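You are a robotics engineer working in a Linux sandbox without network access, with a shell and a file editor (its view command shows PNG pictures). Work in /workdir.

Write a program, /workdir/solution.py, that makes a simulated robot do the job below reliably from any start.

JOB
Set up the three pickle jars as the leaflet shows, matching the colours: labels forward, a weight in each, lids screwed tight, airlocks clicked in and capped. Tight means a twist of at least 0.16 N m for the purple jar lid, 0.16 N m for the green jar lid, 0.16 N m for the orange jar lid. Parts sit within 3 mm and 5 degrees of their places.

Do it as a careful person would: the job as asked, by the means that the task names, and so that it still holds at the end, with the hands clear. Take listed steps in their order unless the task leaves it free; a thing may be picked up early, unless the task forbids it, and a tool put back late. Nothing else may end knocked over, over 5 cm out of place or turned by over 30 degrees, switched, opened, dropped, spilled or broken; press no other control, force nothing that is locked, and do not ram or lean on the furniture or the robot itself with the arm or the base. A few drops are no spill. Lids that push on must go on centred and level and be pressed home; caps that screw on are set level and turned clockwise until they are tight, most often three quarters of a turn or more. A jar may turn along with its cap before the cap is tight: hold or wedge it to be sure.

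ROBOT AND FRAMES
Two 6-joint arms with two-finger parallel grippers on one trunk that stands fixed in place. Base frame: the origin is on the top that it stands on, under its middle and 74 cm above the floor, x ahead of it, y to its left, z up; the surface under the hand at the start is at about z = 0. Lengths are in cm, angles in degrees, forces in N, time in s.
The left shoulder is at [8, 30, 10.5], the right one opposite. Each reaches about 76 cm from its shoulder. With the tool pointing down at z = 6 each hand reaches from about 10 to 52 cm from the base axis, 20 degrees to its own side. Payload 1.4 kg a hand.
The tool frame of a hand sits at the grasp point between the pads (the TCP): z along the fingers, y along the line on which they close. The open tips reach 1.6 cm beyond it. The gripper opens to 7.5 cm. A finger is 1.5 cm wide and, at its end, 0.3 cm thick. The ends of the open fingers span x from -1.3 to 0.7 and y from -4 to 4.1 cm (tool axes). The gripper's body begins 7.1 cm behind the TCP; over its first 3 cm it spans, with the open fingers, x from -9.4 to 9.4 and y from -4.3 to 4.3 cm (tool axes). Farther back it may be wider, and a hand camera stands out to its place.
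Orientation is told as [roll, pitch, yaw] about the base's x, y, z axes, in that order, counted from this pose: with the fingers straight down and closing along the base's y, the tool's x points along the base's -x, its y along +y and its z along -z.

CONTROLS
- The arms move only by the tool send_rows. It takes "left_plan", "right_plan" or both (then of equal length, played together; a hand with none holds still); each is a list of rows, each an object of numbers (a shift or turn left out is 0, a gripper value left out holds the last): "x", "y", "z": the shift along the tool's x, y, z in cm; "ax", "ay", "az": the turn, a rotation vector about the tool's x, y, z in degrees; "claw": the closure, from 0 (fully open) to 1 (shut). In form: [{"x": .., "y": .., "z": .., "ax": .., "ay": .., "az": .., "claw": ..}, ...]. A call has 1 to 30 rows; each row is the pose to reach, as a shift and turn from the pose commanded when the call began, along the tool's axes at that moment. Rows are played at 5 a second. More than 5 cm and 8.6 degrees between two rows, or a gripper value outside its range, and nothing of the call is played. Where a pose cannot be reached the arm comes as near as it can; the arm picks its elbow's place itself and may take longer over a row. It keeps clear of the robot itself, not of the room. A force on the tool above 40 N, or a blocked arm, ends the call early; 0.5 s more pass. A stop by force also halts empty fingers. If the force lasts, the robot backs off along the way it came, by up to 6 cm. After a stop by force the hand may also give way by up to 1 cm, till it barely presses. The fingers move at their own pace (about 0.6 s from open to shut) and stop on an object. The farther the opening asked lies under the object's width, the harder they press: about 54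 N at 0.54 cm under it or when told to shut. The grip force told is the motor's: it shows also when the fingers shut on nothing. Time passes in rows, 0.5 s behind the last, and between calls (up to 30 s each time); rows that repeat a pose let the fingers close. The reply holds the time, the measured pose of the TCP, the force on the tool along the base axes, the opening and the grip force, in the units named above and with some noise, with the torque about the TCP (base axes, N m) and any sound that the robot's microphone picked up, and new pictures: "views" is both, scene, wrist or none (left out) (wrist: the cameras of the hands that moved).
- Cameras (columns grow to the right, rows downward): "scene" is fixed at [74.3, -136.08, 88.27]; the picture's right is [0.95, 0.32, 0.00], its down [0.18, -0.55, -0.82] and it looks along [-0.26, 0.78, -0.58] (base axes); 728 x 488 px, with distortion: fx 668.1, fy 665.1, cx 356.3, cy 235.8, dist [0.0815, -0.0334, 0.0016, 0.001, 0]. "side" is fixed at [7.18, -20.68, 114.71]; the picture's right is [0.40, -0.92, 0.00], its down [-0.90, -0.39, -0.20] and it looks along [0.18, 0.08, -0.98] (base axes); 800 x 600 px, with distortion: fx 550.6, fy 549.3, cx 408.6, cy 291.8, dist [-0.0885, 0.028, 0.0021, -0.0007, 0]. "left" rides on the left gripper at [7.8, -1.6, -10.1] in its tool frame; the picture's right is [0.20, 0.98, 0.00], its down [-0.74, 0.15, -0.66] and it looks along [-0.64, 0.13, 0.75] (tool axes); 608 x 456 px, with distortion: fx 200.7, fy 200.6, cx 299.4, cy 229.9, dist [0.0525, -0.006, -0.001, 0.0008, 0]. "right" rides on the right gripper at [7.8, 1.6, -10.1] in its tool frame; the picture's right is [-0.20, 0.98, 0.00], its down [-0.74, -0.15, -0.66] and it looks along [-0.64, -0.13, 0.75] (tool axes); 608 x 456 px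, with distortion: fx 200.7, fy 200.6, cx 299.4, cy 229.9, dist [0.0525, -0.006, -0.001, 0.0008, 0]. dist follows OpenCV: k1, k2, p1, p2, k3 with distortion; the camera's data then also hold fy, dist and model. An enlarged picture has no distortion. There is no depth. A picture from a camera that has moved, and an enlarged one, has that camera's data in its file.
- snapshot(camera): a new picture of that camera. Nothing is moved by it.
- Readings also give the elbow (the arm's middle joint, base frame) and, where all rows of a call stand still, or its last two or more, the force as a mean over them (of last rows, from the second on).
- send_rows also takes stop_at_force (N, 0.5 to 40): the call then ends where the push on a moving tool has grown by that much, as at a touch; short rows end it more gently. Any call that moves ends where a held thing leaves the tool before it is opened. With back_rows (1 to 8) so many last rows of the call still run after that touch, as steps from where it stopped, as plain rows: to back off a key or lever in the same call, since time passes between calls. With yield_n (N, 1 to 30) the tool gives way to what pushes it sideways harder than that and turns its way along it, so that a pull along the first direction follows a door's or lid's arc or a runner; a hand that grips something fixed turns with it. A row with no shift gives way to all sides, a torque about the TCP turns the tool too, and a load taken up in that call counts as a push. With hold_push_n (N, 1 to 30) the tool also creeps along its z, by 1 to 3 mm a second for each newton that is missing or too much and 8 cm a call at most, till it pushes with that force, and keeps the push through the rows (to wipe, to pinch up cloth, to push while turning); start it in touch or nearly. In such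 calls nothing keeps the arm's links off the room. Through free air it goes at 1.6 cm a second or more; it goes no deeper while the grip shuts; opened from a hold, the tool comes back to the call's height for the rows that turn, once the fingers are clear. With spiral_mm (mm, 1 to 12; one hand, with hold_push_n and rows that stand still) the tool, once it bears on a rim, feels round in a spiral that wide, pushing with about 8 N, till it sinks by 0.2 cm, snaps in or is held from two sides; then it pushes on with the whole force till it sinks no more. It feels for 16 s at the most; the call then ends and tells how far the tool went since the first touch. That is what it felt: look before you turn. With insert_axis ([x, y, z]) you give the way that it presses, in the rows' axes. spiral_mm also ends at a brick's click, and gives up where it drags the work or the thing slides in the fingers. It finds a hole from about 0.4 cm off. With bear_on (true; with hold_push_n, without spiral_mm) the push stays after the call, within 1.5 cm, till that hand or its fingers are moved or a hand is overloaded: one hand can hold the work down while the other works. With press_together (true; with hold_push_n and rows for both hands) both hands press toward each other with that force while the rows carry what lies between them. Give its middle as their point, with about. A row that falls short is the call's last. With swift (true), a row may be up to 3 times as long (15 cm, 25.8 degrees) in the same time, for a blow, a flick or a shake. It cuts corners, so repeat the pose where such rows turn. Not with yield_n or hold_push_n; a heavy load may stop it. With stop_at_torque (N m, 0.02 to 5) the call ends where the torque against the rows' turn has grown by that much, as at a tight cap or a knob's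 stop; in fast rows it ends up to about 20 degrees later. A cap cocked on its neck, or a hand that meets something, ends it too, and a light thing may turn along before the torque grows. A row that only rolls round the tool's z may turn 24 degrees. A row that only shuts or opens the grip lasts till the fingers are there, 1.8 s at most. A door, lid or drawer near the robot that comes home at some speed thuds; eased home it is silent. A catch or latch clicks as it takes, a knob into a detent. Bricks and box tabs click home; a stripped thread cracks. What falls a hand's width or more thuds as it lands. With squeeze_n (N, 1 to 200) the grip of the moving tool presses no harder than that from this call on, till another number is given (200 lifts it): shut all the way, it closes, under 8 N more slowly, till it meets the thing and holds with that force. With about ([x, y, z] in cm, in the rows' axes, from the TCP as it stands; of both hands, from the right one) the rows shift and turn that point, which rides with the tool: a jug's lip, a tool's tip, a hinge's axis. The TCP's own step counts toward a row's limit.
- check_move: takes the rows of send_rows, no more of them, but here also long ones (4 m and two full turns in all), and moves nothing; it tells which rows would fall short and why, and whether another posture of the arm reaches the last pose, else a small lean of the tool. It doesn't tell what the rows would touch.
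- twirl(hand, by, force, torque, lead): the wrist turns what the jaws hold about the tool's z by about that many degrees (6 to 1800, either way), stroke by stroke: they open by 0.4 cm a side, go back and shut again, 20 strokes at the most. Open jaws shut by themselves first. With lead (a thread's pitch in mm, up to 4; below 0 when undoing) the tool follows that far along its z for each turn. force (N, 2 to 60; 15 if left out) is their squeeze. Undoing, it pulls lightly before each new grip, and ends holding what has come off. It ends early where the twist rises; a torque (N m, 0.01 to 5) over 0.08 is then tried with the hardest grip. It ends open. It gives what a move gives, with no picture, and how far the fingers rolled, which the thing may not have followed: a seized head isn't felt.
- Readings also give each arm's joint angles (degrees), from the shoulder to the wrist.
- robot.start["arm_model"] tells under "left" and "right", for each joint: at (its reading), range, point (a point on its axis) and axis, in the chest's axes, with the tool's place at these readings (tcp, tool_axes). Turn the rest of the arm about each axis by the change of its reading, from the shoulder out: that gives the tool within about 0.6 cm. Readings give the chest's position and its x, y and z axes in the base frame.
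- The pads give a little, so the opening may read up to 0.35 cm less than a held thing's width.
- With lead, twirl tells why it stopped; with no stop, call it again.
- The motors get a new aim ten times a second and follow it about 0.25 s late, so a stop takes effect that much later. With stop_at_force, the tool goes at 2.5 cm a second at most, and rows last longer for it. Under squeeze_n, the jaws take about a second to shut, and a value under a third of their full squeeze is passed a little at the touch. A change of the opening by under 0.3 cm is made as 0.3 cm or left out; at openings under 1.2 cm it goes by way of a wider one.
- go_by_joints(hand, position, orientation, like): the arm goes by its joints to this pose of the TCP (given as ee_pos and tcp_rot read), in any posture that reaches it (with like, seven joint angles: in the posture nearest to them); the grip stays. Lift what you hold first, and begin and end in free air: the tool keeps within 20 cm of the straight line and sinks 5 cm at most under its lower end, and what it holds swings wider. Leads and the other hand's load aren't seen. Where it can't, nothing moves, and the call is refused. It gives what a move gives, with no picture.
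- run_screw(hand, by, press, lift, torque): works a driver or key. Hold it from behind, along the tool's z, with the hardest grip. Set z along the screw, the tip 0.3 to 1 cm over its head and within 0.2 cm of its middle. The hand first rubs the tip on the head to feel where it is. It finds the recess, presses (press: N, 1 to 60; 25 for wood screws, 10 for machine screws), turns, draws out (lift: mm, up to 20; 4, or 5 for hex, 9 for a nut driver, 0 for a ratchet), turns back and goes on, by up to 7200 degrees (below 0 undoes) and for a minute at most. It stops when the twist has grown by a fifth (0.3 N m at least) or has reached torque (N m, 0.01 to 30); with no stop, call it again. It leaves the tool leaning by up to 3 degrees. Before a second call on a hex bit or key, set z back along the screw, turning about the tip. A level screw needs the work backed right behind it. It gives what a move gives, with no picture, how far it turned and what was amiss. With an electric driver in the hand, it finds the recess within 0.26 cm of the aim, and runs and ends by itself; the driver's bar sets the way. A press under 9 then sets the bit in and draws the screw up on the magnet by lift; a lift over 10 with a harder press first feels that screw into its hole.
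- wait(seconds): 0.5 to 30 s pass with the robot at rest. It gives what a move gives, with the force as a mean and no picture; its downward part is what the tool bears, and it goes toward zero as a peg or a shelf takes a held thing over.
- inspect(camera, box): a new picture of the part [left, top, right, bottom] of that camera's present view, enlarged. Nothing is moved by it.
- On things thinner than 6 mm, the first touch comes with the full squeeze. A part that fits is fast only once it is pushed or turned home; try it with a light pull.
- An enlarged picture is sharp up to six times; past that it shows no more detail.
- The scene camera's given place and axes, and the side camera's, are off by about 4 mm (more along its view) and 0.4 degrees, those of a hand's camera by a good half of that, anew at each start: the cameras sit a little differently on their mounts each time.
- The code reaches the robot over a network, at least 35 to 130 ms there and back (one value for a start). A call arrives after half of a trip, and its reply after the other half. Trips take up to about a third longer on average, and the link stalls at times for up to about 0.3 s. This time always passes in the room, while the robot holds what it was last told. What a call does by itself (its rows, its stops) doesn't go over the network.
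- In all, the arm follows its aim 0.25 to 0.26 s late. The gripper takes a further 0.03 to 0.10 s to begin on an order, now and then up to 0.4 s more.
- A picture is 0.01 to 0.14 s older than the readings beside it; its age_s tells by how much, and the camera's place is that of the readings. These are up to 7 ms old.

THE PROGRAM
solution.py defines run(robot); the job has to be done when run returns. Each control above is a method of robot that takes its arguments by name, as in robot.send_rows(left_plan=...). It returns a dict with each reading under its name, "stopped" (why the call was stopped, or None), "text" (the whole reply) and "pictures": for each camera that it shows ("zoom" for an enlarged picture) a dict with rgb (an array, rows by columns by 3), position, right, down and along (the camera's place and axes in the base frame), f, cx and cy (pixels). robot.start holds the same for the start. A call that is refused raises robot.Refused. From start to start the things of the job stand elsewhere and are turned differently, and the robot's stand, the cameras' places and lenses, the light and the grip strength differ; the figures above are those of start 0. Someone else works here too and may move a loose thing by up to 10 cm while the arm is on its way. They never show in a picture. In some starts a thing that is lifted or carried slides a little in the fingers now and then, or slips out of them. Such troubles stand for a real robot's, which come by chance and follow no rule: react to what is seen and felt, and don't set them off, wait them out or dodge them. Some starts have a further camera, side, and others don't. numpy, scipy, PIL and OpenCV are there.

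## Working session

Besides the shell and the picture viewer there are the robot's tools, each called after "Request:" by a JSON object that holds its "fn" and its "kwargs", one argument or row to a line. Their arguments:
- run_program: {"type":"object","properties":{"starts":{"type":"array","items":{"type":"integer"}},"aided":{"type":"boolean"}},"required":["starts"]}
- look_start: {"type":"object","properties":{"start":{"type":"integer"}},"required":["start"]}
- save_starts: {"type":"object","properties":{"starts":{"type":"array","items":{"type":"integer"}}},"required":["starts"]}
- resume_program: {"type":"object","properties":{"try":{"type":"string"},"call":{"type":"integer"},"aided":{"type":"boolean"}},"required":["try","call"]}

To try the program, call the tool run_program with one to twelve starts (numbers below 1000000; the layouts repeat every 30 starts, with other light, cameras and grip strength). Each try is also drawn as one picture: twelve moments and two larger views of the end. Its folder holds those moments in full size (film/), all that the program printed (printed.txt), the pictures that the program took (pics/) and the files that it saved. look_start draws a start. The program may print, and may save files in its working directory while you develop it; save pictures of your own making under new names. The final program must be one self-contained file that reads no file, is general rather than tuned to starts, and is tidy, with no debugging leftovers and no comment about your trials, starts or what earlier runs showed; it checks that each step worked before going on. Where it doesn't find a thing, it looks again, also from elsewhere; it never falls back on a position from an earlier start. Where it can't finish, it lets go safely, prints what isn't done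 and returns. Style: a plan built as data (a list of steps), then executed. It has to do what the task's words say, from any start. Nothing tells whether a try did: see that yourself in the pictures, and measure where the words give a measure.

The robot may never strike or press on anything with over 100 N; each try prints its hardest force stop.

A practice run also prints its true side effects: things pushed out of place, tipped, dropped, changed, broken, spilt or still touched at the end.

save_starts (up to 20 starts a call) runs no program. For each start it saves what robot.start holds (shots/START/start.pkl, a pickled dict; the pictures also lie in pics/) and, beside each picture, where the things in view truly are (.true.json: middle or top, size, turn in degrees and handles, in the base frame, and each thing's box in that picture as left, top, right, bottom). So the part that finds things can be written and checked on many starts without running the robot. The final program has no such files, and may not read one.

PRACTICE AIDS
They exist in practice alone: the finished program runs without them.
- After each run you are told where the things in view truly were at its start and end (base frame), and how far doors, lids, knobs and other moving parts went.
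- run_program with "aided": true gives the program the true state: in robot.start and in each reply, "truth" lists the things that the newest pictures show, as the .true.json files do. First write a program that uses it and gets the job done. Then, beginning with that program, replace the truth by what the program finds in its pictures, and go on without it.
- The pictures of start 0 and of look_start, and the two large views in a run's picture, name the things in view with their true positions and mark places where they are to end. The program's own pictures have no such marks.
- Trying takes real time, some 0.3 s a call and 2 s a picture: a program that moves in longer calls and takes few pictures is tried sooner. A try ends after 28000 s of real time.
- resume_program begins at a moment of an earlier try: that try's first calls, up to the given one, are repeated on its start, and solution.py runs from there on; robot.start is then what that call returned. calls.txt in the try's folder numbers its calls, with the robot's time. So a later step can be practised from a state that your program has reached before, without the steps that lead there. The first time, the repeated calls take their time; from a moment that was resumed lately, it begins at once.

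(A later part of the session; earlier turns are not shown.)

```bash
cd /workdir && cat src/f_arm.py src/h_bench.py
```

```text
# ---------------------------------------------------------------- driving an arm

GENTLE = 9.0  # the force at which a careful move stops
LIGHT = 6.0  # a squeeze under which the pads give way before a jar tips


def rows_to(start, aims):
    return [dict(zip(('x', 'y', 'z', 'ax', 'ay', 'az'), map(float, row))) for row in between(start, np.array(aims))]


def read_pose(reply, hand):
    pose = frame(reply[f'{hand}_ee_pos'])
    pose[:3, :3] = Rotation.from_euler('xyz', reply[f'{hand}_tcp_rot'], degrees=True).as_matrix()
    return pose @ FINGERS_DOWN


def white_balance(rgb):
    """Channel gains that make the picture's pale parts neutral."""
    pixels = rgb[::3, ::3].reshape(-1, 3) + 1.0
    pixels = pixels[(pixels.max(1) > 60) & (pixels.max(1) < 235)]
    gains = np.ones(3)
    for spread in (0.3, 0.15, 0.08):
        even = pixels * gains
        pale = even[np.ptp(even, axis=1) < spread * even.max(1)]
        if len(pale) > 100:
            gains /= np.median(pale / pale.mean(1, keepdims=True), 0)
    return gains


def zoom_box(view, points, margin=8):
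    """The part of a picture, with the picture's proportions, that holds these points."""
    pixels = np.clip(view.pixel(points), 0, view.size)
    share = np.clip(((np.ptp(pixels, axis=0) + 2 * margin) / view.size).max(), 0.17, 1)
    corner = np.clip((pixels.min(0) + pixels.max(0) - share * view.size) / 2, 0, (1 - share) * view.size)
    return [int(value) for value in (*corner, *(corner + share * view.size))]


class FixedCamera:
    def __init__(self, robot, name):
        self.robot, self.name = robot, name
        self.picture = robot.start['pictures'][name]
        self.balance = white_balance(self.picture['rgb'])
        self.pose = camera_pose(self.picture)

    def look(self, points=None):
        """A view; if points are given, enlarged to their part of the picture."""
        if points is None:
            picture = self.robot.snapshot(camera=self.name)['pictures'][self.name]
        else:
            box = zoom_box(View(self.picture, self.pose, self.balance), points)
            picture = self.robot.inspect(camera=self.name, box=box)['pictures']['zoom']
        return View(picture, self.pose, self.balance)


class Arm:
    """One arm. Its methods take and give true tool poses; its reading is what the motors tell."""

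    def __init__(self, robot, hand, calibration):
        self.robot, self.hand, self.calibration = robot, hand, calibration
        self.take(robot.start)
        self.picture = robot.start['pictures'][hand]
        self.balance = white_balance(self.picture['rgb'])
        calibration.mounts[hand] = np.linalg.inv(self.reading) @ camera_pose(self.picture)
        self.held = None
        self.hold = self.first_hold = None  # the held thing's pose in the tool frame: now, and when it was gripped
        self.narrowest = 0.0  # the least opening at which the fingers may still hold what they gripped
        self.calibrated = False
        self.snaps = 0  # how many have been heard
        self.shunned = []  # tool poses from which something has gone wrong

    def take(self, reply):
        self.reading = read_pose(reply, self.hand)
        self.opening = reply[f'{self.hand}_grip_width']
        self.force = np.array(reply[f'{self.hand}_contact_force'])
        self.gripping = reply[f'{self.hand}_finger_force'] > 3

    @property
    def tool(self):
        return self.calibration.tool(self.hand, self.reading)

    @property
    def joints(self):
        return backward(self.hand, self.reading)

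    @property
    def camera(self):
        return self.calibration.camera(self.hand, self.reading)

    @property
    def load(self):
        """The pose of the held thing."""
        return self.tool @ self.hold

    @contextlib.contextmanager
    def trying(self, tool):
        """Shun a tool pose from now on, if what is done there ends in trouble."""
        try:
            yield
        except Trouble:
            self.shunned.append(tool)
            raise

    def pushing(self, force):
        """Options that keep a push straight down through a call."""
        return {'hold_push_n': force, 'insert_axis': (-self.reading[2, :3]).tolist()}

    def send(self, rows, **options):
        """Play rows. Returns why they were stopped, or None."""
        reply = self.robot.send_rows(**{f'{self.hand}_plan': rows}, **options)
        self.take(reply)
        self.snaps += 'snap' in reply['text'].partition('heard:')[2].partition('\n')[0]
        return reply['stopped'] or ('a pose is out of reach' if 'out of reach' in reply['text'] else None)

    def follow(self, tools, **options):
        """Go through these poses. Returns why the arm stopped short, or None."""
        joints = self.calibration.joints(self.hand, tools, JOINT_LOW[2] + 3)
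        aims = forward(self.hand, np.clip(joints, 1.5 - JOINT_HIGH, JOINT_HIGH - 1.5))
        stopped = None
        while len(aims) and not stopped:
            aims = np.concatenate([line(*pair, 4, 8) for pair in zip([self.reading, *aims], aims)])
            stopped = self.send(rows_to(self.reading, aims[:30]), **options)
            aims = aims[30:]
        return stopped

    def move(self, tool, step=1.0, **options):
        return self.follow(line(self.tool, tool, step), **options)

    def settle(self, tool, tolerance):
        """Go gently to a pose close by, and correct until the readings agree with it."""
        stops = 0
        for _ in range(7):
            way, off = between(self.tool, tool), place(tool) - place(self.tool)
            if stops == 3 or norm(off[:2]) < tolerance and abs(off[2]) < max(tolerance, 0.15) and norm(way[3:]) < 1:
                break
            share = max(0.5, 1 - 0.12 / max(norm(off), 0.01))
            stops += bool(self.move(self.tool @ frame(share * way[:3], way[3:]), 0.5, stop_at_force=GENTLE))
            self.check_load()
        if norm(place(tool) - place(self.tool)) > tolerance + 0.3:
            raise Trouble(f'the {self.hand} hand is held back')

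    def press(self, force):
        self.send([{}] * 6, **self.pushing(force))

    def bear_down(self, most):
        """Press straight down, ever harder, until there is a snap or the force is most; then ease off."""
        start, joints, snaps = self.reading, self.joints, self.snaps
        aim = start
        for force in np.arange(4, 1.8 * most, 2.5):
            aim, before = strained(self.hand, joints, -force * Z), aim
            if self.send(rows_to(before, [aim] * 3)):
                return
            if self.snaps > snaps or self.force[2] > most:
                break
        self.send(rows_to(aim, line(aim, start, 0.3, 1.0)[-30:]))

    def withdraw(self, way):
        """Move off by a shift, also after a push that has left the arm strained."""
        goal = moved(self.tool, way)
        if not self.move(goal) and norm(place(self.tool) - place(goal)) > 0.4:
            self.move(goal)

    def set_opening(self, width):
        if abs(self.opening - width) > 0.15:
            rows = [{'claw': float(np.clip(1 - width / FULLY_OPEN, 0, 1))}] * 2
            self.send(rows, **({'squeeze_n': 40} if width < self.opening else {}))

    def squeeze(self, force):
        self.send([{'claw': 1.0}] * 3, squeeze_n=force)

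    def release(self, width):
        """Open from a slack grip, so that a tipped jar settles softly: a jolt would shift the weight in it."""
        self.squeeze(1)
        self.set_opening(width)

    def grip(self, thing, squeeze, width=None):
        """Shut the fingers, and check that they stop at the thing's width."""
        self.send([{'claw': 1.0}] * 5, squeeze_n=squeeze)
        if abs(self.opening + 0.1 - (width or thing.shape.grip_width)) > 0.4:
            raise Trouble(f'the fingers did not close on the {thing}')
        self.narrowest = 0.6 * min(self.opening, thing.shape.grip_width)

    @property
    def has_lost_load(self):
        return self.held is not None and self.opening < self.narrowest

    def check_load(self):
        if self.has_lost_load:
            raise Slipped(f'the {self.held} has slipped out of the fingers')

    def look(self, points=None):
        """A view from the hand's camera; if points are given, enlarged to their part of the picture."""
        if points is None:
            picture = self.robot.snapshot(camera=self.hand)['pictures'][self.hand]
        else:
            whole = View(self.picture, self.camera, self.balance)
            picture = self.robot.inspect(camera=self.hand, box=zoom_box(whole, points))['pictures']['zoom']
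        self.reading = camera_pose(picture) @ np.linalg.inv(self.calibration.mounts[self.hand])
        return View(picture, self.camera, self.balance)

    def screens(self):
        """Convex point sets that make up the arm."""
        upper, fore, wrist, _ = links(self.hand, backward(self.hand, self.tool))
        hand = (*finger_points(self.opening), grid((-9.8, 0.5), (-4.4, 4.4), (-7.2, -9.3)), rings((3, -9), (3, -19)) - 4.4 * X)
        return [apply(self.tool, points) for points in hand] + [
            apply(wrist, grid((-9, 3), (-3, 3), (-2, 10))), apply(fore, rings((3.5, -3), (3.5, FOREARM + 3))),
            apply(upper, rings((4, -3), (4, UPPER_ARM + 3))), BASES[self.hand] + rings((5, -10.5), (5, 3))]


# ---------------------------------------------------------------- the work top: what is where, and getting about

PARKING = 20
# The quality of a fit from which a thing counts as seen where it is expected.
SEEN = {'jar': 0.33, 'weight': 0.5, 'lid': 0.42, 'airlock': 0.3, 'cap': 0.45, 'rack': 0.45, 'stand': 0.55, 'leaflet': 0.6}

# Convex point sets that make up the robot's mast: foot, strut, neck and head.
MAST = [rings((4.6, 0), (4.6, 5), (3.2, 9)), np.vstack([rings((1.7, 6)), rings((1.9, 54)) - 15.7 * X]),
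        np.vstack([rings((2, 54)) - 15.7 * X, rings((2, 64)) - 13 * X]), grid((-13.5, -8.5), (-5.5, 5.5), (62.5, 68))]


def parked(hand, outward):
    """The tool's pose with the arm drawn in and turned so far away from the other."""
    return forward(hand, np.array([outward if hand == 'left' else -outward, -20, 100, 75, 0, 0.0]))


def wall(pose, distance):
    """A wall that fills the room from a distance along a pose's y on."""
    return block(200, 100, 0, 100).at(pose @ frame((distance + 100) * Y))


def fence_round(points, margin):
    """Walls at a margin round points of the table."""
    corners = cv2.convexHull(np.float32(points[:, :2]))
    corners = np.pad(cv2.approxPolyDP(corners, 3, True)[:, 0], ((0, 0), (0, 1)))
    return [wall(frame(corner, bearing(corner - onward) * Z), margin) for corner, onward in zip(corners, np.roll(corners, -1, 0))]


class Bench:
    def __init__(self, robot):
        self.robot = robot
        self.calibration = Calibration({})
        self.arms = {hand: Arm(robot, hand, self.calibration) for hand in BASES}
        self.things = []
        self.walls = []
        self.bounds = []  # those of the walls that stay, wherever things are seen later on
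        self.unseen = []  # solids that stand in for things not found yet
        self.random = np.random.default_rng(0)

    def find(self, kind, colour=None):
        return [thing for thing in self.things if thing.kind == kind and colour in (None, thing.colour)]

    def besides(self, *things):
        return [other for other in self.things if other not in things]

    def other(self, arm):
        return next(other for other in self.arms.values() if other is not arm)

    def arm_for(self, point):
        """The arm that best takes a look at a point."""
        return min(self.arms.values(), key=lambda arm: norm(point - BASES[arm.hand]) + 25 * (not arm.calibrated))

    def fence_in(self):
        """The room's walls are not measured: the arms stay over the part of the table in use, and before the leaflet's back."""
        rack, (leaflet,) = self.calibration.rack(), self.find('leaflet')
        rack = rack @ spin(Z, 180 * (to_local(rack, leaflet.middle)[1] < 0))
        known, depth = [thing.middle for thing in self.things], to_local(rack, leaflet.middle)[1] + 11
        for hand, base in BASES.items():
            tools = np.array([read_pose(self.robot.start, hand), parked(hand, PARKING)])
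            known += [base + rings((9, 0)), *(place(tool) + rings((5, 0)) for tool in tools)]
            balls = np.vstack([*arm_balls(hand, backward(hand, tools)), *carried(tools, hand_balls(hand, FULLY_OPEN))])
            depth = max(depth, (to_local(rack, balls[:, :3])[:, 1] + balls[:, 3]).max() + 0.5)
        self.bounds = self.bounds or [wall(rack, depth)]
        self.walls = self.bounds + fence_round(np.vstack(known), 13)

    def solids(self, arm, things=None):
        """All that an arm has to keep clear of: as it is now, or among the given things with the other arm parked."""
        other = self.other(arm)
        tool = other.tool if things is None else parked(other.hand, PARKING)
        balls = np.vstack([arm_balls(other.hand, backward(other.hand, tool)), carried(tool, np.array([(-1, 0, -8, 11.0)])),
                           (*BASES[other.hand], 8.2)])
        return (ROBOT_SOLIDS + self.walls + self.unseen + [drum(radius, -radius, radius).at(frame(middle)) for *middle, radius in balls]
                + solids_of(self.besides(arm.held) if things is None else things))

    def travel(self, arm, goal):
        way = route(arm, goal, self.solids(arm), self.random)
        if way is None:
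            arm.shunned.append(goal)
            raise Trouble(f'the {arm.hand} arm has no clear way')
        stopped = arm.follow(way)
        arm.check_load()
        for tolerance in (0.3, 1.0):
            if not stopped and tolerance < norm(place(arm.tool) - place(goal)) < 3:
                stopped = arm.move(goal)
        if stopped or norm(place(arm.tool) - place(goal)) > 1.5:
            arm.shunned.append(goal)
            raise Trouble(f'the {arm.hand} arm did not get there: {stopped}')

    def rise(self, arm):
        """Lift the tool over all that stands near it."""
        near = [thing.points() for thing in self.besides(arm.held) if thing.kind in PARTS and norm(thing.middle - place(arm.tool)) < 15]
        height = max([9.6] + [points[:, 2].max() for points in near]) + 3 + 5 * (arm.held is not None) - place(arm.tool)[2]
        if height > 0:
            arm.follow(within_limits(arm, line(arm.tool, moved(arm.tool, height * Z))))

    def park(self, arm, outward=PARKING):
        if norm(place(arm.tool) - place(parked(arm.hand, outward))) > 3:
            self.travel(arm, parked(arm.hand, outward))

    def engage(self, arm):
        """Get an arm ready for work: the other one out of the way, and its own errors known."""
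        self.park(self.other(arm))
        if not arm.calibrated:
            self.calibrate(arm)

    def viewpoint(self, arm, point, distance, azimuth, tilt):
        """A tool pose with a clear view of a point, about so far ahead of the fingers and pointing about so."""
        heading = bearing(point - BASES[arm.hand])
        azimuths, tilts, distances = grid(heading + np.arange(-120, 121, 15), np.arange(-10, 71, 10),
                                          distance * np.array([1, 0.7, 1.4, 2])).T
        tools = frame(point) @ facing(azimuths, tilts) @ frame(-distances[:, None] * Z)
        solids = self.solids(arm)
        least = 1.5 if arm.calibrated else 3.5
        cost = hardship(arm, tools, arm.opening, solids, least=least, easy=least + 1.5)
        cost += np.abs(wrapped(azimuths - azimuth)) / 25 + np.abs(tilts - tilt) / 15 + 2 * np.abs(np.log(distances / distance))
        able = np.flatnonzero(np.isfinite(cost))
        if not len(able):
            raise Trouble(f'the {arm.hand} arm cannot get a view of it')
        eyes = place(tools[able] @ self.calibration.mounts[arm.hand])
        rays = point + np.linspace(0.05, 1, 20)[:, None] * (eyes[:, None] - point)
        others = [solid for solid in solids if solid.distance(point) > 1.0]
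        cost[able] += 5 * ramp(clearance(np.pad(rays, ((0, 0), (0, 0), (0, 1))), others), 2, 0)
        return tools[cost.argmin()]

    def face(self, arm, point, distance, azimuth=None, tilt=30):
        """Bring an arm's camera to a view of a point, by default from the side of the arm's base."""
        azimuth = bearing(point - BASES[arm.hand]) if azimuth is None else azimuth
        self.travel(arm, self.viewpoint(arm, point, distance, azimuth, tilt))

    def screens(self, thing):
        """All that may hide a thing."""
        screens = MAST + [screen for arm in self.arms.values() for screen in arm.screens()]
        for arm in self.arms.values():
            if arm.held:
                arm.held.pose = arm.load
        for other in self.besides(thing):
            below = thing.pocket and other.pocket == thing.pocket and other.shape.seat < thing.shape.seat
            if not below and (other.kind not in ('rack', 'stand') or thing.kind == 'stand'):
                points = other.points()
                if other.kind == 'leaflet':
                    points = points[points[:, 2] > 4]
                screens.append(np.maximum(points, [-np.inf, -np.inf, RACK_TOP]) if other.pocket else points)
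        return screens

    def view(self, eye, thing, points=None):
        """A view of a thing from an arm or a fixed camera; if points are given, enlarged to their part of the picture."""
        view = eye.look(points)
        view.screens = self.screens(thing)
        return view

    def sight_rack(self, arm):
        """The rack's pose as the arm has to aim at it from here, or None; each sighting improves the calibration."""
        rack, = self.find('rack')
        view = self.view(arm, rack)
        local = self.calibration.learn(arm.hand, arm.reading, view, rack)
        rack.pose = self.calibration.rack()
        return local

    def calibrate(self, arm):
        """Look at the rack with the wrist in many postures."""
        rack, = self.find('rack')
        sightings = 0
        for along, distance, azimuth, tilt in ((0, 20, 0, 35), (0, 16, -60, 25), (-6, 12, -90, 45), (6, 12, -20, 55),
                                               (-5, 12, 0, 10), (6, 12, 50, 45), (0, 16, 90, 25), (0, 14, 20, 20)):
            point = place(rack.pose @ frame([along, 0, 2]))
            self.face(arm, point, distance, bearing(point - BASES[arm.hand]) + azimuth, tilt)
            sightings += self.sight_rack(arm) is not None
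        if sightings < 4:
            raise Trouble(f'the {arm.hand} hand camera does not make out the rack')
        arm.calibrated = True

    def measure(self, eye, thing, doubt=1.0):
        """Measure a thing that lies within a few times doubt of where it was. Returns its pose as it is seen, or None."""
        middle, points = thing.middle, thing.points()
        view = self.view(eye, thing, points + 1.5 * doubt * np.sign(points - middle))
        turns = doubt * np.linspace(-36, 36, 7) if thing.shape.period > 1 or 30 < lean(thing.pose) < 150 else np.zeros(1)
        poses = spread(turned(thing.pose, np.outer(turns, Z), middle), grid(*2 * [doubt * np.linspace(-2.5, 2.5, 15)], (0,)))
        found = best_of([fit_resting(view, thing, thing.pose, doubt), locate(view, thing, poses, 3, 0.8 * doubt)])
        if found.quality < SEEN[thing.kind] or found.in_sight < 0.25:
            return None
        if thing.kind == 'jar':
            note_labels(view, thing, found)
        if not thing.pocket:
            thing.pose = found.pose
            thing.pose = moved(found.pose, (middle - thing.middle) * Z)
        return found.pose

    def find_cocked(self, arm, thing):
        """The pose of a part that has caught at a slant on its seat, or None."""
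        points = thing.points()
        tilts, ways = grid((12, 24, 36), np.arange(0, 360, 30)).T
        poses = turned(thing.pose, tilts[:, None] * spin(Z, ways)[:, :3, 0], place(thing.pose))
        poses = spread(poses, grid(*2 * [np.linspace(-1.2, 1.2, 7)], (-0.4, 0.2, 0.8)))
        found = locate(self.view(arm, thing, points + 2 * np.sign(points - thing.middle)), thing, poses, 8, 0.8)
        return found.pose if found and found.quality > SEEN[thing.kind] + 0.08 and found.in_sight > 0.45 else None

    def measure_held(self, arm):
        """Measure how the held part sits in the fingers. True if it is seen there."""
        arm.check_load()
        thing = arm.held
        thing.pose = arm.load
        if thing.kind not in PARTS:
            return False
        view = arm.look(thing.points() + np.sign(thing.points() - thing.middle))
        view.screens = arm.screens()[:4]
        found = fit_held(view, thing, arm.tool, arm.hold, arm.first_hold)
        if found.quality < SEEN[thing.kind]:
            return False
        hold = np.linalg.inv(arm.tool) @ found.pose
        if thing.kind == 'jar':
            note_labels(view, thing, found)
            if max(found.by_piece[-4:]) < 0.5 and (found.quality < 0.55 or slide(arm.hold, hold)[0] < 0.8):
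                return False
        thing.pose, arm.hold = found.pose, hold
        return True
```

```bash
cd /workdir && cat src/g_planning.py
```

```text
# ---------------------------------------------------------------- planning

AZIMUTHS = np.arange(0, 360, 10.0)
REGRASP_COST = 3.0
NECK_Z = 8.5
PLAY = {'jar': 1.9, 'weight': 2.0, 'lid': 1.7, 'airlock': 1.55, 'cap': 1.65, 'stand': 1.8}  # between open fingers
# Tilted more than this, a hand gives way sideways under a push, sees its load edge-on, and has no room in a jar's neck.
FITTING_TILTS = {'weight': (20, 25), 'lid': (10, 30), 'cap': (15, 30)}
# The z at which the fingers take a part that has fallen over: from the side of its top, and of its foot.
UPSET_GRIP_Z = {'jar': (4.2, 4.2), 'weight': (0.45, 0.45), 'lid': (1.1, 0.6), 'cap': (1.1, 0.3)}
# If need be, a jar is taken higher up, close under its shoulder, and the stand nearer to an end.
GRIP_SHIFTS = {'jar': [1.3 * Z], 'stand': np.outer((-6, -3, 3, 6), X)}
# Where a finger hooks a thing to drag it: how far behind its middle, how high, and how far the tip goes beyond.
HOOKS = {'weight': (0.7, 2.45, 1.0), 'lid': (0.97, 2.4, 1.0), 'airlock': (0.5, 2.9, 1.8), 'cap': (1.88, 1.6, 1.0)}


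def grasps(thing):
    """The tool poses that can hold a thing, in the thing's frame, and how little each is liked."""
    if thing.upset:
        tilts, rolls = grid(np.r_[23:162:4], (0, 180)).T
        pads = frame(np.outer(np.where(tilts < 90, *UPSET_GRIP_Z[thing.kind]), Z)) @ facing(180, tilts, rolls)
        liking = np.zeros(len(pads))
    else:
        if thing.kind == 'airlock':
            azimuths, tilts, rolls = grid((180,), np.r_[19:162:7], (0, 180)).T
        else:
            sides = {'jar': (0, 90, 180, 270), 'stand': (0, 180)}.get(thing.kind, (0,))
            azimuths, tilts, rolls = grid(sides, np.r_[thing.shape.steepest:46:5, 48, 51], (0,)).T
        liking = 0.025 * np.abs(tilts - {'jar': 20, 'weight': 25, 'airlock': 70}.get(thing.kind, 15))
        liking += 8 * (tilts < 10) * (thing.kind == 'jar')
        shifts = np.array([0 * Z, *GRIP_SHIFTS.get(thing.kind, ())])
        pads = spread(frame(thing.shape.grip_z * Z) @ facing(azimuths, tilts, rolls), shifts)
        liking = np.add.outer(3.5 * np.sqrt(norm(shifts)), liking).ravel()
    if thing.kind == 'jar' and not thing.upset:  # by its round neck, if no pair of faces will do
        necks = frame(NECK_Z * Z) @ facing(*grid(np.r_[0:360:12], (-5, 0, 5)).T)
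        pads, liking = np.concatenate([pads, necks]), np.r_[liking, np.full(len(necks), 14)]
    if thing.kind == 'airlock' or thing.kind == 'cap' and thing.upset:
        azimuths, rolls = grid(np.r_[135:226:15], (-90, 90)).T
        pads = np.concatenate([pads, frame(thing.shape.middle * Z) @ facing(azimuths, 90, rolls)])
        liking = np.r_[liking, 5 + 0.025 * np.abs(azimuths - 180)]
    return pads @ frame(-Z), liking


def pad_z(grasp):
    return place(grasp @ frame(Z))[..., 2]


def width_for(thing, grasp):
    """A thing's width between the pads. These may also hold it from end to end, a weight by its disc, a jar by its neck."""
    endwise = np.abs(grasp[..., 2, 1]) > 0.7
    by_disc, by_neck = (thing.kind == 'weight') & (pad_z(grasp) < 1), (thing.kind == 'jar') & (pad_z(grasp) > 7.5)
    return np.select([endwise, by_disc, by_neck], [2 * thing.shape.middle, 3.8, 5.0], thing.shape.grip_width)


def rise_for(thing, grasp):
    """The shift that takes the fingers from a grasp to over the thing."""
    spared = 1.3 * np.maximum(pad_z(grasp) - thing.shape.grip_z, 0) * (thing.kind == 'jar')
    return np.multiply.outer(thing.shape.rise - spared, Z)


def opening_for(thing, grasp):
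    return np.minimum(width_for(thing, grasp) + PLAY[thing.kind], FULLY_OPEN)


def fitting_costs(thing):
    """The extra cost of each grasp for fitting a part. In the hand, a jar is measured by its label."""
    holds, _ = grasps(thing)
    if thing.kind in FITTING_TILTS:
        tilts = np.degrees(np.arcsin(holds[:, 0, 2]))
        return 0.4 * np.abs(tilts - np.clip(tilts, *FITTING_TILTS[thing.kind]))
    return (12 * (holds[:, 1, 0] > -0.3) + 30 * (pad_z(holds) > 7.5)) * (thing.kind == 'jar')


def likenesses(thing, pose):
    """The pose and those that look the same."""
    if thing.kind in ('jar', 'stand'):
        return pose[None]
    if not 45 < lean(pose) < 135:
        return pose @ spin(Z, AZIMUTHS)
    return pose @ spin(Z, bearing(pose[2, :2]) + np.arange(-24, 25, 6))


def resting(thing, spots, yaws, tilt=None):
    """The poses, by spot and yaw, of a thing that leans so (by default: about as now) with its middle over the spots."""
    if tilt is None:
        tilt = min(thing.shape.tilts, key=lambda tilt: abs(tilt - lean(thing.pose)))
    return frame(np.pad(spots, ((0, 0), (0, 1)))[:, None], np.outer(yaws, Z)) @ stance(thing.kind, tilt)


def as_balls(points):
    return np.concatenate([points, np.zeros(points.shape[:-1] + (1,))], -1)


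def room_round(thing, poses, solids):
    return clearance(as_balls(apply(poses, thing.points(np.eye(4)))), solids)


def hardship(arm, tools, opening, solids, least=0.35, easy=2.0):
    """How awkward each tool pose is: 0 with room all round, infinite out of reach or nearer than least to anything."""
    stack = tools.reshape(-1, 4, 4)
    if not len(stack):
        return np.zeros(0)
    joints = arm.calibration.joints(arm.hand, stack)
    room = np.minimum(joints - JOINT_LOW, JOINT_HIGH - joints).min(-1)
    cost = np.where(room > min(14 * least, 5), 1.5 * ramp(room, 15, 0) + np.abs(joints[:, 4:]) @ [0.005, 0.003], np.inf)
    for shunned in arm.shunned:
        apart, turn = norm(place(stack) - place(shunned)), norm(stack[:, :3, :3] - shunned[:3, :3]).max(1)
        cost += 2 * (apart < 8) * ramp(turn, 0.5, 0) + 5 * (apart < 0.8) * ramp(turn, 0.7, 0.3)
    able = np.flatnonzero(np.isfinite(cost))
    for some in np.array_split(able, 1 + len(able) // 400) if len(able) else ():
        gap = least_gap(arm, stack[some], joints[some], opening, solids, None, easy)
        cost[some] += np.where(gap < least, np.inf, 4 * ramp(gap, easy, 0) ** 2)
    return cost.reshape(tools.shape[:-2])


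def least_gap(arm, tools, joints, opening, solids, load, enough):
    """The gap that arm, hand and load leave. The fingertips may come closer to the table than the rest."""
    own = hand_balls(arm.hand, opening)
    hand = carried(tools, own if load is None else np.vstack([own, as_balls(load)]))
    balls = np.concatenate([hand, arm_balls(arm.hand, joints)], 1)
    over_table = balls[..., 2] - balls[..., 3]
    over_table[:, np.flatnonzero(own[:, 2] > 0)] *= 3
    from_upper_arm = apply(np.linalg.inv(links(arm.hand, joints)[0]), hand[..., :3])
    from_upper_arm[..., 2] -= np.clip(from_upper_arm[..., 2], 0, UPPER_ARM)
    return np.min([clearance(balls, solids, enough), over_table.min(1),
                   (norm(from_upper_arm) - hand[..., 3] - 4.5).min(1)], 0)


def grasp_costs(arm, thing, poses, solids):
    """How awkward it is to come down on a thing at each of these poses with each grasp."""
    holds, liking = grasps(thing)
    tools = poses[:, None] @ holds
    cost = np.zeros(tools.shape[:2]) + liking + (0 if arm.calibrated else 1.5)
    wide, shut = opening_for(thing, holds), width_for(thing, holds)
    rises = np.broadcast_to(rise_for(thing, holds), place(tools).shape)
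    for share, openings, weight in ((0, wide, 0.9), (1, wide, 0.3), (0.5, wide, 0.3), (0, shut, 0.1)):
        for opening in np.unique(openings):
            able = np.isfinite(cost) & (openings == opening)
            cost[able] += weight * hardship(arm, moved(tools[able], share * rises[able]), opening, solids)
    return cost


def placing_costs(arm, thing, poses, solids):
    """The same for bringing the thing there, which takes room for the thing itself."""
    room = room_round(thing, poses, solids)
    return grasp_costs(arm, thing, poses, solids) + np.where(room < 0.3, np.inf, 3 * ramp(room, 3.5, 0))[:, None]


def taking_cost(thing, solids):
    return min(grasp_costs(arm, thing, likenesses(thing, thing.pose), solids[arm]).min() for arm in solids)


def onward_costs(thing, rests, parking, ending):
    """For each resting pose, the cost of going on from it or from one that looks the same."""
    onward = np.min([(parking[arm] + ending[arm].min(0)).min(1) for arm in parking], 0).reshape(rests.shape[:2])
    if thing.kind in ROUND and abs(thing.pose[2, 2]) > 0.9:
        onward[:] = onward.min(1, keepdims=True)
    return onward.ravel()


@dataclass
class Move:
    """Taking a thing up at one pose and bringing it to another."""
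    arm: Arm
    start: np.ndarray
    grasp: np.ndarray
    end: np.ndarray
    cost: float  # of this move and of those that have to follow
    final: bool

    @property
    def tools(self):
        return np.array([self.start, self.end]) @ self.grasp


def cheapest_move(thing, goals, extras, rests, solids):
    """The first move of the easiest way to one of the goals, by way of up to two resting poses; or None.

    There are extra costs by goal and grasp, and each arm has its own solids.
    """
    holds, _ = grasps(thing)
    starts = likenesses(thing, thing.pose)
    taking = {arm: grasp_costs(arm, thing, starts, solids[arm]) for arm in solids}
    if not any(np.isfinite(costs).any() for costs in taking.values()):
        return None

    def best(ends, costs, final):
        totals = {arm: taking[arm].min(0) + costs[arm].min(0) for arm in solids}
        arm = min(solids, key=lambda arm: totals[arm].min())
        hold = totals[arm].argmin()
        return Move(arm, starts[taking[arm][:, hold].argmin()], holds[hold], ends[costs[arm][:, hold].argmin()],
                    totals[arm][hold], final)

    ending = {arm: placing_costs(arm, thing, goals, solids[arm]) + extras for arm in solids}
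    move = best(goals, ending, True)
    least = sum(min(costs.min() for costs in both.values()) for both in (taking, ending))
    if move.cost > least + REGRASP_COST and len(rests):
        parking = {arm: placing_costs(arm, thing, rests.reshape(-1, 4, 4), solids[arm]) for arm in solids}
        for _ in range(2):
            onward = onward_costs(thing, rests, parking, ending) + REGRASP_COST
            ending = {arm: parking[arm] + onward[:, None] for arm in solids}
            move = min(move, best(rests.reshape(-1, 4, 4), ending, False), key=lambda move: move.cost)
    return move if np.isfinite(move.cost) else None


@dataclass
class Drag:
    """Pulling a thing along the table with the back of a shut finger."""
    arm: Arm
    hook: np.ndarray  # the tool's pose, counted from the spot under the thing's middle
    pull: np.ndarray  # the finger's way in one stroke
    gain: np.ndarray  # the thing's way in one stroke
    tools: np.ndarray  # on the thing, raised over it, and along the stroke
    cost: float


def hooks(thing, heading):
    """Tool poses that hook a thing's far edge or bear on its top, counted from the spot under its middle.

    With them come their costs, and the finger's and the thing's way in one stroke.
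    """
    behind, height, beyond = HOOKS[thing.kind]
    out = spin(Z, heading)[:3, 0]
    contact, pull, gain = behind * out, -4 * out, -3.3 * out
    if thing.kind == 'airlock':
        axis = unit(thing.pose[:3, 2] * [1, 1, 0])
        if abs(axis @ out) > 0.85:
            contact, beyond = axis * (3.35 if axis @ out > 0 else -1.05), 1.0
        else:
            contact, pull, gain = contact + axis, -3 * out, -1.7 * unit(out - axis * (axis @ out))
    tilts, rolls, hooked = grid((50, 56, 62, 66, 70, 73), (-90, 90), (1, 0)).T
    offsets = np.outer(np.sign(rolls) * (0.3 + 0.115 * beyond * hooked), Y) + np.outer(beyond * hooked - 1.6, Z)
    tools = frame(np.outer(hooked, contact) + height * Z) @ facing(heading, tilts, rolls) @ frame(offsets)
    return tools, 0.03 * tilts + 8 * (1 - hooked), pull, gain


def cheapest_drag(thing, solids):
    """The first stroke of the easiest drag toward a place where the thing can be taken up; or None."""
    if thing.kind not in HOOKS or thing.upset or np.isfinite(taking_cost(thing, solids)):
        return None
    drags, spot = [], thing.middle * [1, 1, 0]
    for arm, turn in itertools.product(solids, range(-60, 61, 10)):
        way = spot - BASES[arm.hand]
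        choices, costs, pull, gain = hooks(thing, bearing(way) + turn)
        tools = moved(choices[:, None], spot + 0.4 * Z + np.outer((0, 0, 0.5, 1), pull))
        tools[:, 1] = turned(tools[:, 1], np.degrees(3.1) * np.cross(way, Z) / norm(way) ** 2, BASES[arm.hand])
        raised = [solid.at(frame(1.8 * Z)) for solid in solids[arm]]  # the stretched arm sags
        costs += hardship(arm, tools, 0, raised, least=0.2) @ [1, 0.3, 0.15, 0.15]
        if np.isfinite(costs.min()):
            poses = moved(thing.pose, np.outer(np.arange(1, 9), gain))
            margin = np.clip(room_round(thing, thing.pose, solids[arm]), 0.3, 1.2)  # ribbed rims that touch may cling
            free = np.minimum.accumulate(room_round(thing, poses, solids[arm])) > margin
            taking = [grasp_costs(arm, thing, likenesses(thing, pose), solids[arm]).min() for pose in poses[free]]
            nearer = norm(way) - norm(way + gain)
            onward = np.min(taking + np.arange(len(taking)), initial=30 - 3 * nearer if free[0] and nearer > 0.5 else np.inf)
            drags.append(Drag(arm, choices[costs.argmin()], pull, gain, tools[costs.argmin()], costs.min() + onward))
    return min((drag for drag in drags if np.isfinite(drag.cost)), key=lambda drag: drag.cost, default=None)


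def within_limits(arm, tools):
    """The poses, or those near them that the arm can take."""
    joints = np.clip(arm.calibration.joints(arm.hand, tools, JOINT_LOW[2] + 3), JOINT_LOW + 3, JOINT_HIGH - 3)
    return arm.calibration.tool(arm.hand, forward(arm.hand, joints))


def sweep(arm, start, end, parts):
    """Poses between two, swinging round the arm's base and about the vertical, so that a load stays upright."""
    ends = moved(np.array([start, end]), -BASES[arm.hand])
    headings = bearing(place(ends))
    ends = spin(-Z, headings) @ ends
    twists = wrapped(bearing(ends[:, :3, 1]) - 90)
    first, last = spin(-Z, twists) @ frame(-place(ends)) @ ends
    share = np.c_[1 - parts, parts]
    tools = frame(share @ place(ends), np.outer(share @ twists, Z)) @ first @ frame(turn=np.outer(parts, between(first, last)[3:]))
    return moved(spin(Z, share @ headings) @ tools, BASES[arm.hand])


def leg(arm, start, end):
    """Poses from one to another: in a sweep if there is a load and the joints allow, else straight by the joints."""
    first, last = backward(arm.hand, start), backward(arm.hand, end)
    count = math.ceil(max(np.abs(last - first).max() / 5, norm(place(end) - place(start)) / 2, 1))
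    for _ in range(2):
        parts = np.linspace(0, 1, count + 1)
        tools = forward(arm.hand, np.linspace(first, last, count + 1))
        if arm.held:
            swept = sweep(arm, start, end, parts)
            joints = arm.calibration.joints(arm.hand, swept[1:-1])
            if ((joints > JOINT_LOW + 2) & (joints < JOINT_HIGH - 2)).all() and (np.abs(np.diff(joints, axis=0)) < 20).all():
                tools = swept
        steps = between(tools[:-1], tools[1:])
        count = math.ceil(count * max(norm(steps[:, :3]).max() / 2.8, norm(steps[:, 3:]).max() / 7, 1))
    return tools[1:]


def route(arm, goal, solids, random):
    """The best of several ways from where the tool is to a goal, or None."""
    start = arm.tool
    load = arm.held.points(arm.hold) if arm.held else None

    def gaps(tools):
        return least_gap(arm, tools, backward(arm.hand, tools), arm.opening, solids, load, 3.0)

    def rate(*stops):
        """By how much a way through these poses comes too near to anything, its cost, and its poses."""
        tools = np.concatenate([leg(arm, *pair) for pair in zip(stops, stops[1:])])
        gap = gaps(tools)
        if gap.min() < min(0.8, end_gaps.min() - 0.2) or (gap < 0).sum() > 2:
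            return np.inf, np.inf, tools
        cost = 0.03 * len(tools) + 0.5 * (ramp(gap, 3, 0) ** 2).sum()
        if arm.held:
            leaning = lean(tools @ arm.hold).max() - lean(ends @ arm.hold).max()
            cost += 0.1 * place(tools)[:, 2].max() + 0.05 * leaning
            if arm.held.kind == 'jar' and leaning > 12:
                return np.inf, np.inf, tools
        wanted = np.minimum(1.5, (end_gaps + 0.25 * norm(place(tools)[:, None] - place(ends))).min(1) - 0.15)
        return np.maximum(wanted - gap, 0).sum(), cost, tools

    def above(tool, z):
        return within_limits(arm, moved(tool, max(0, z - place(tool)[2]) * Z))

    def beside(tool):
        tilted = tool @ spin(Y, 0 if arm.held and arm.held.kind == 'jar' else random.normal(0, 8))
        return within_limits(arm, moved(swung(tilted, random.normal(0, 15)), random.normal(3 * Z, random.uniform(2, 8))))

    ends = np.array([start, goal])
    end_gaps, height = gaps(ends), place(ends)[:, 2].max()
    ways = [rate(start, goal)] + [rate(start, above(start, height + more), above(goal, height + more), goal)
                                  for more in (0.5, 3, 6, 10, 15, 22)]
    trees = [[[start]], [[goal]]]  # the clear ways that have been found from either end
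    for count in range(600):
        if min(way[0] for way in ways) <= 0.01 * count:
            break
        own, others = trees[count % 2], trees[1 - count % 2]
        path = own[random.integers(len(own))]
        path = path + [beside(path[-1])]
        if rate(*path[-2:])[0] < 0.1 + 0.005 * count:
            own.append(path)
            stops = path + others[random.integers(len(others))][::-1]
            ways.append(rate(*(stops[::-1] if count % 2 else stops)))
    _, cost, tools = min(ways, key=lambda way: 10 * way[0] + way[1])
    return tools if np.isfinite(cost) else None
```

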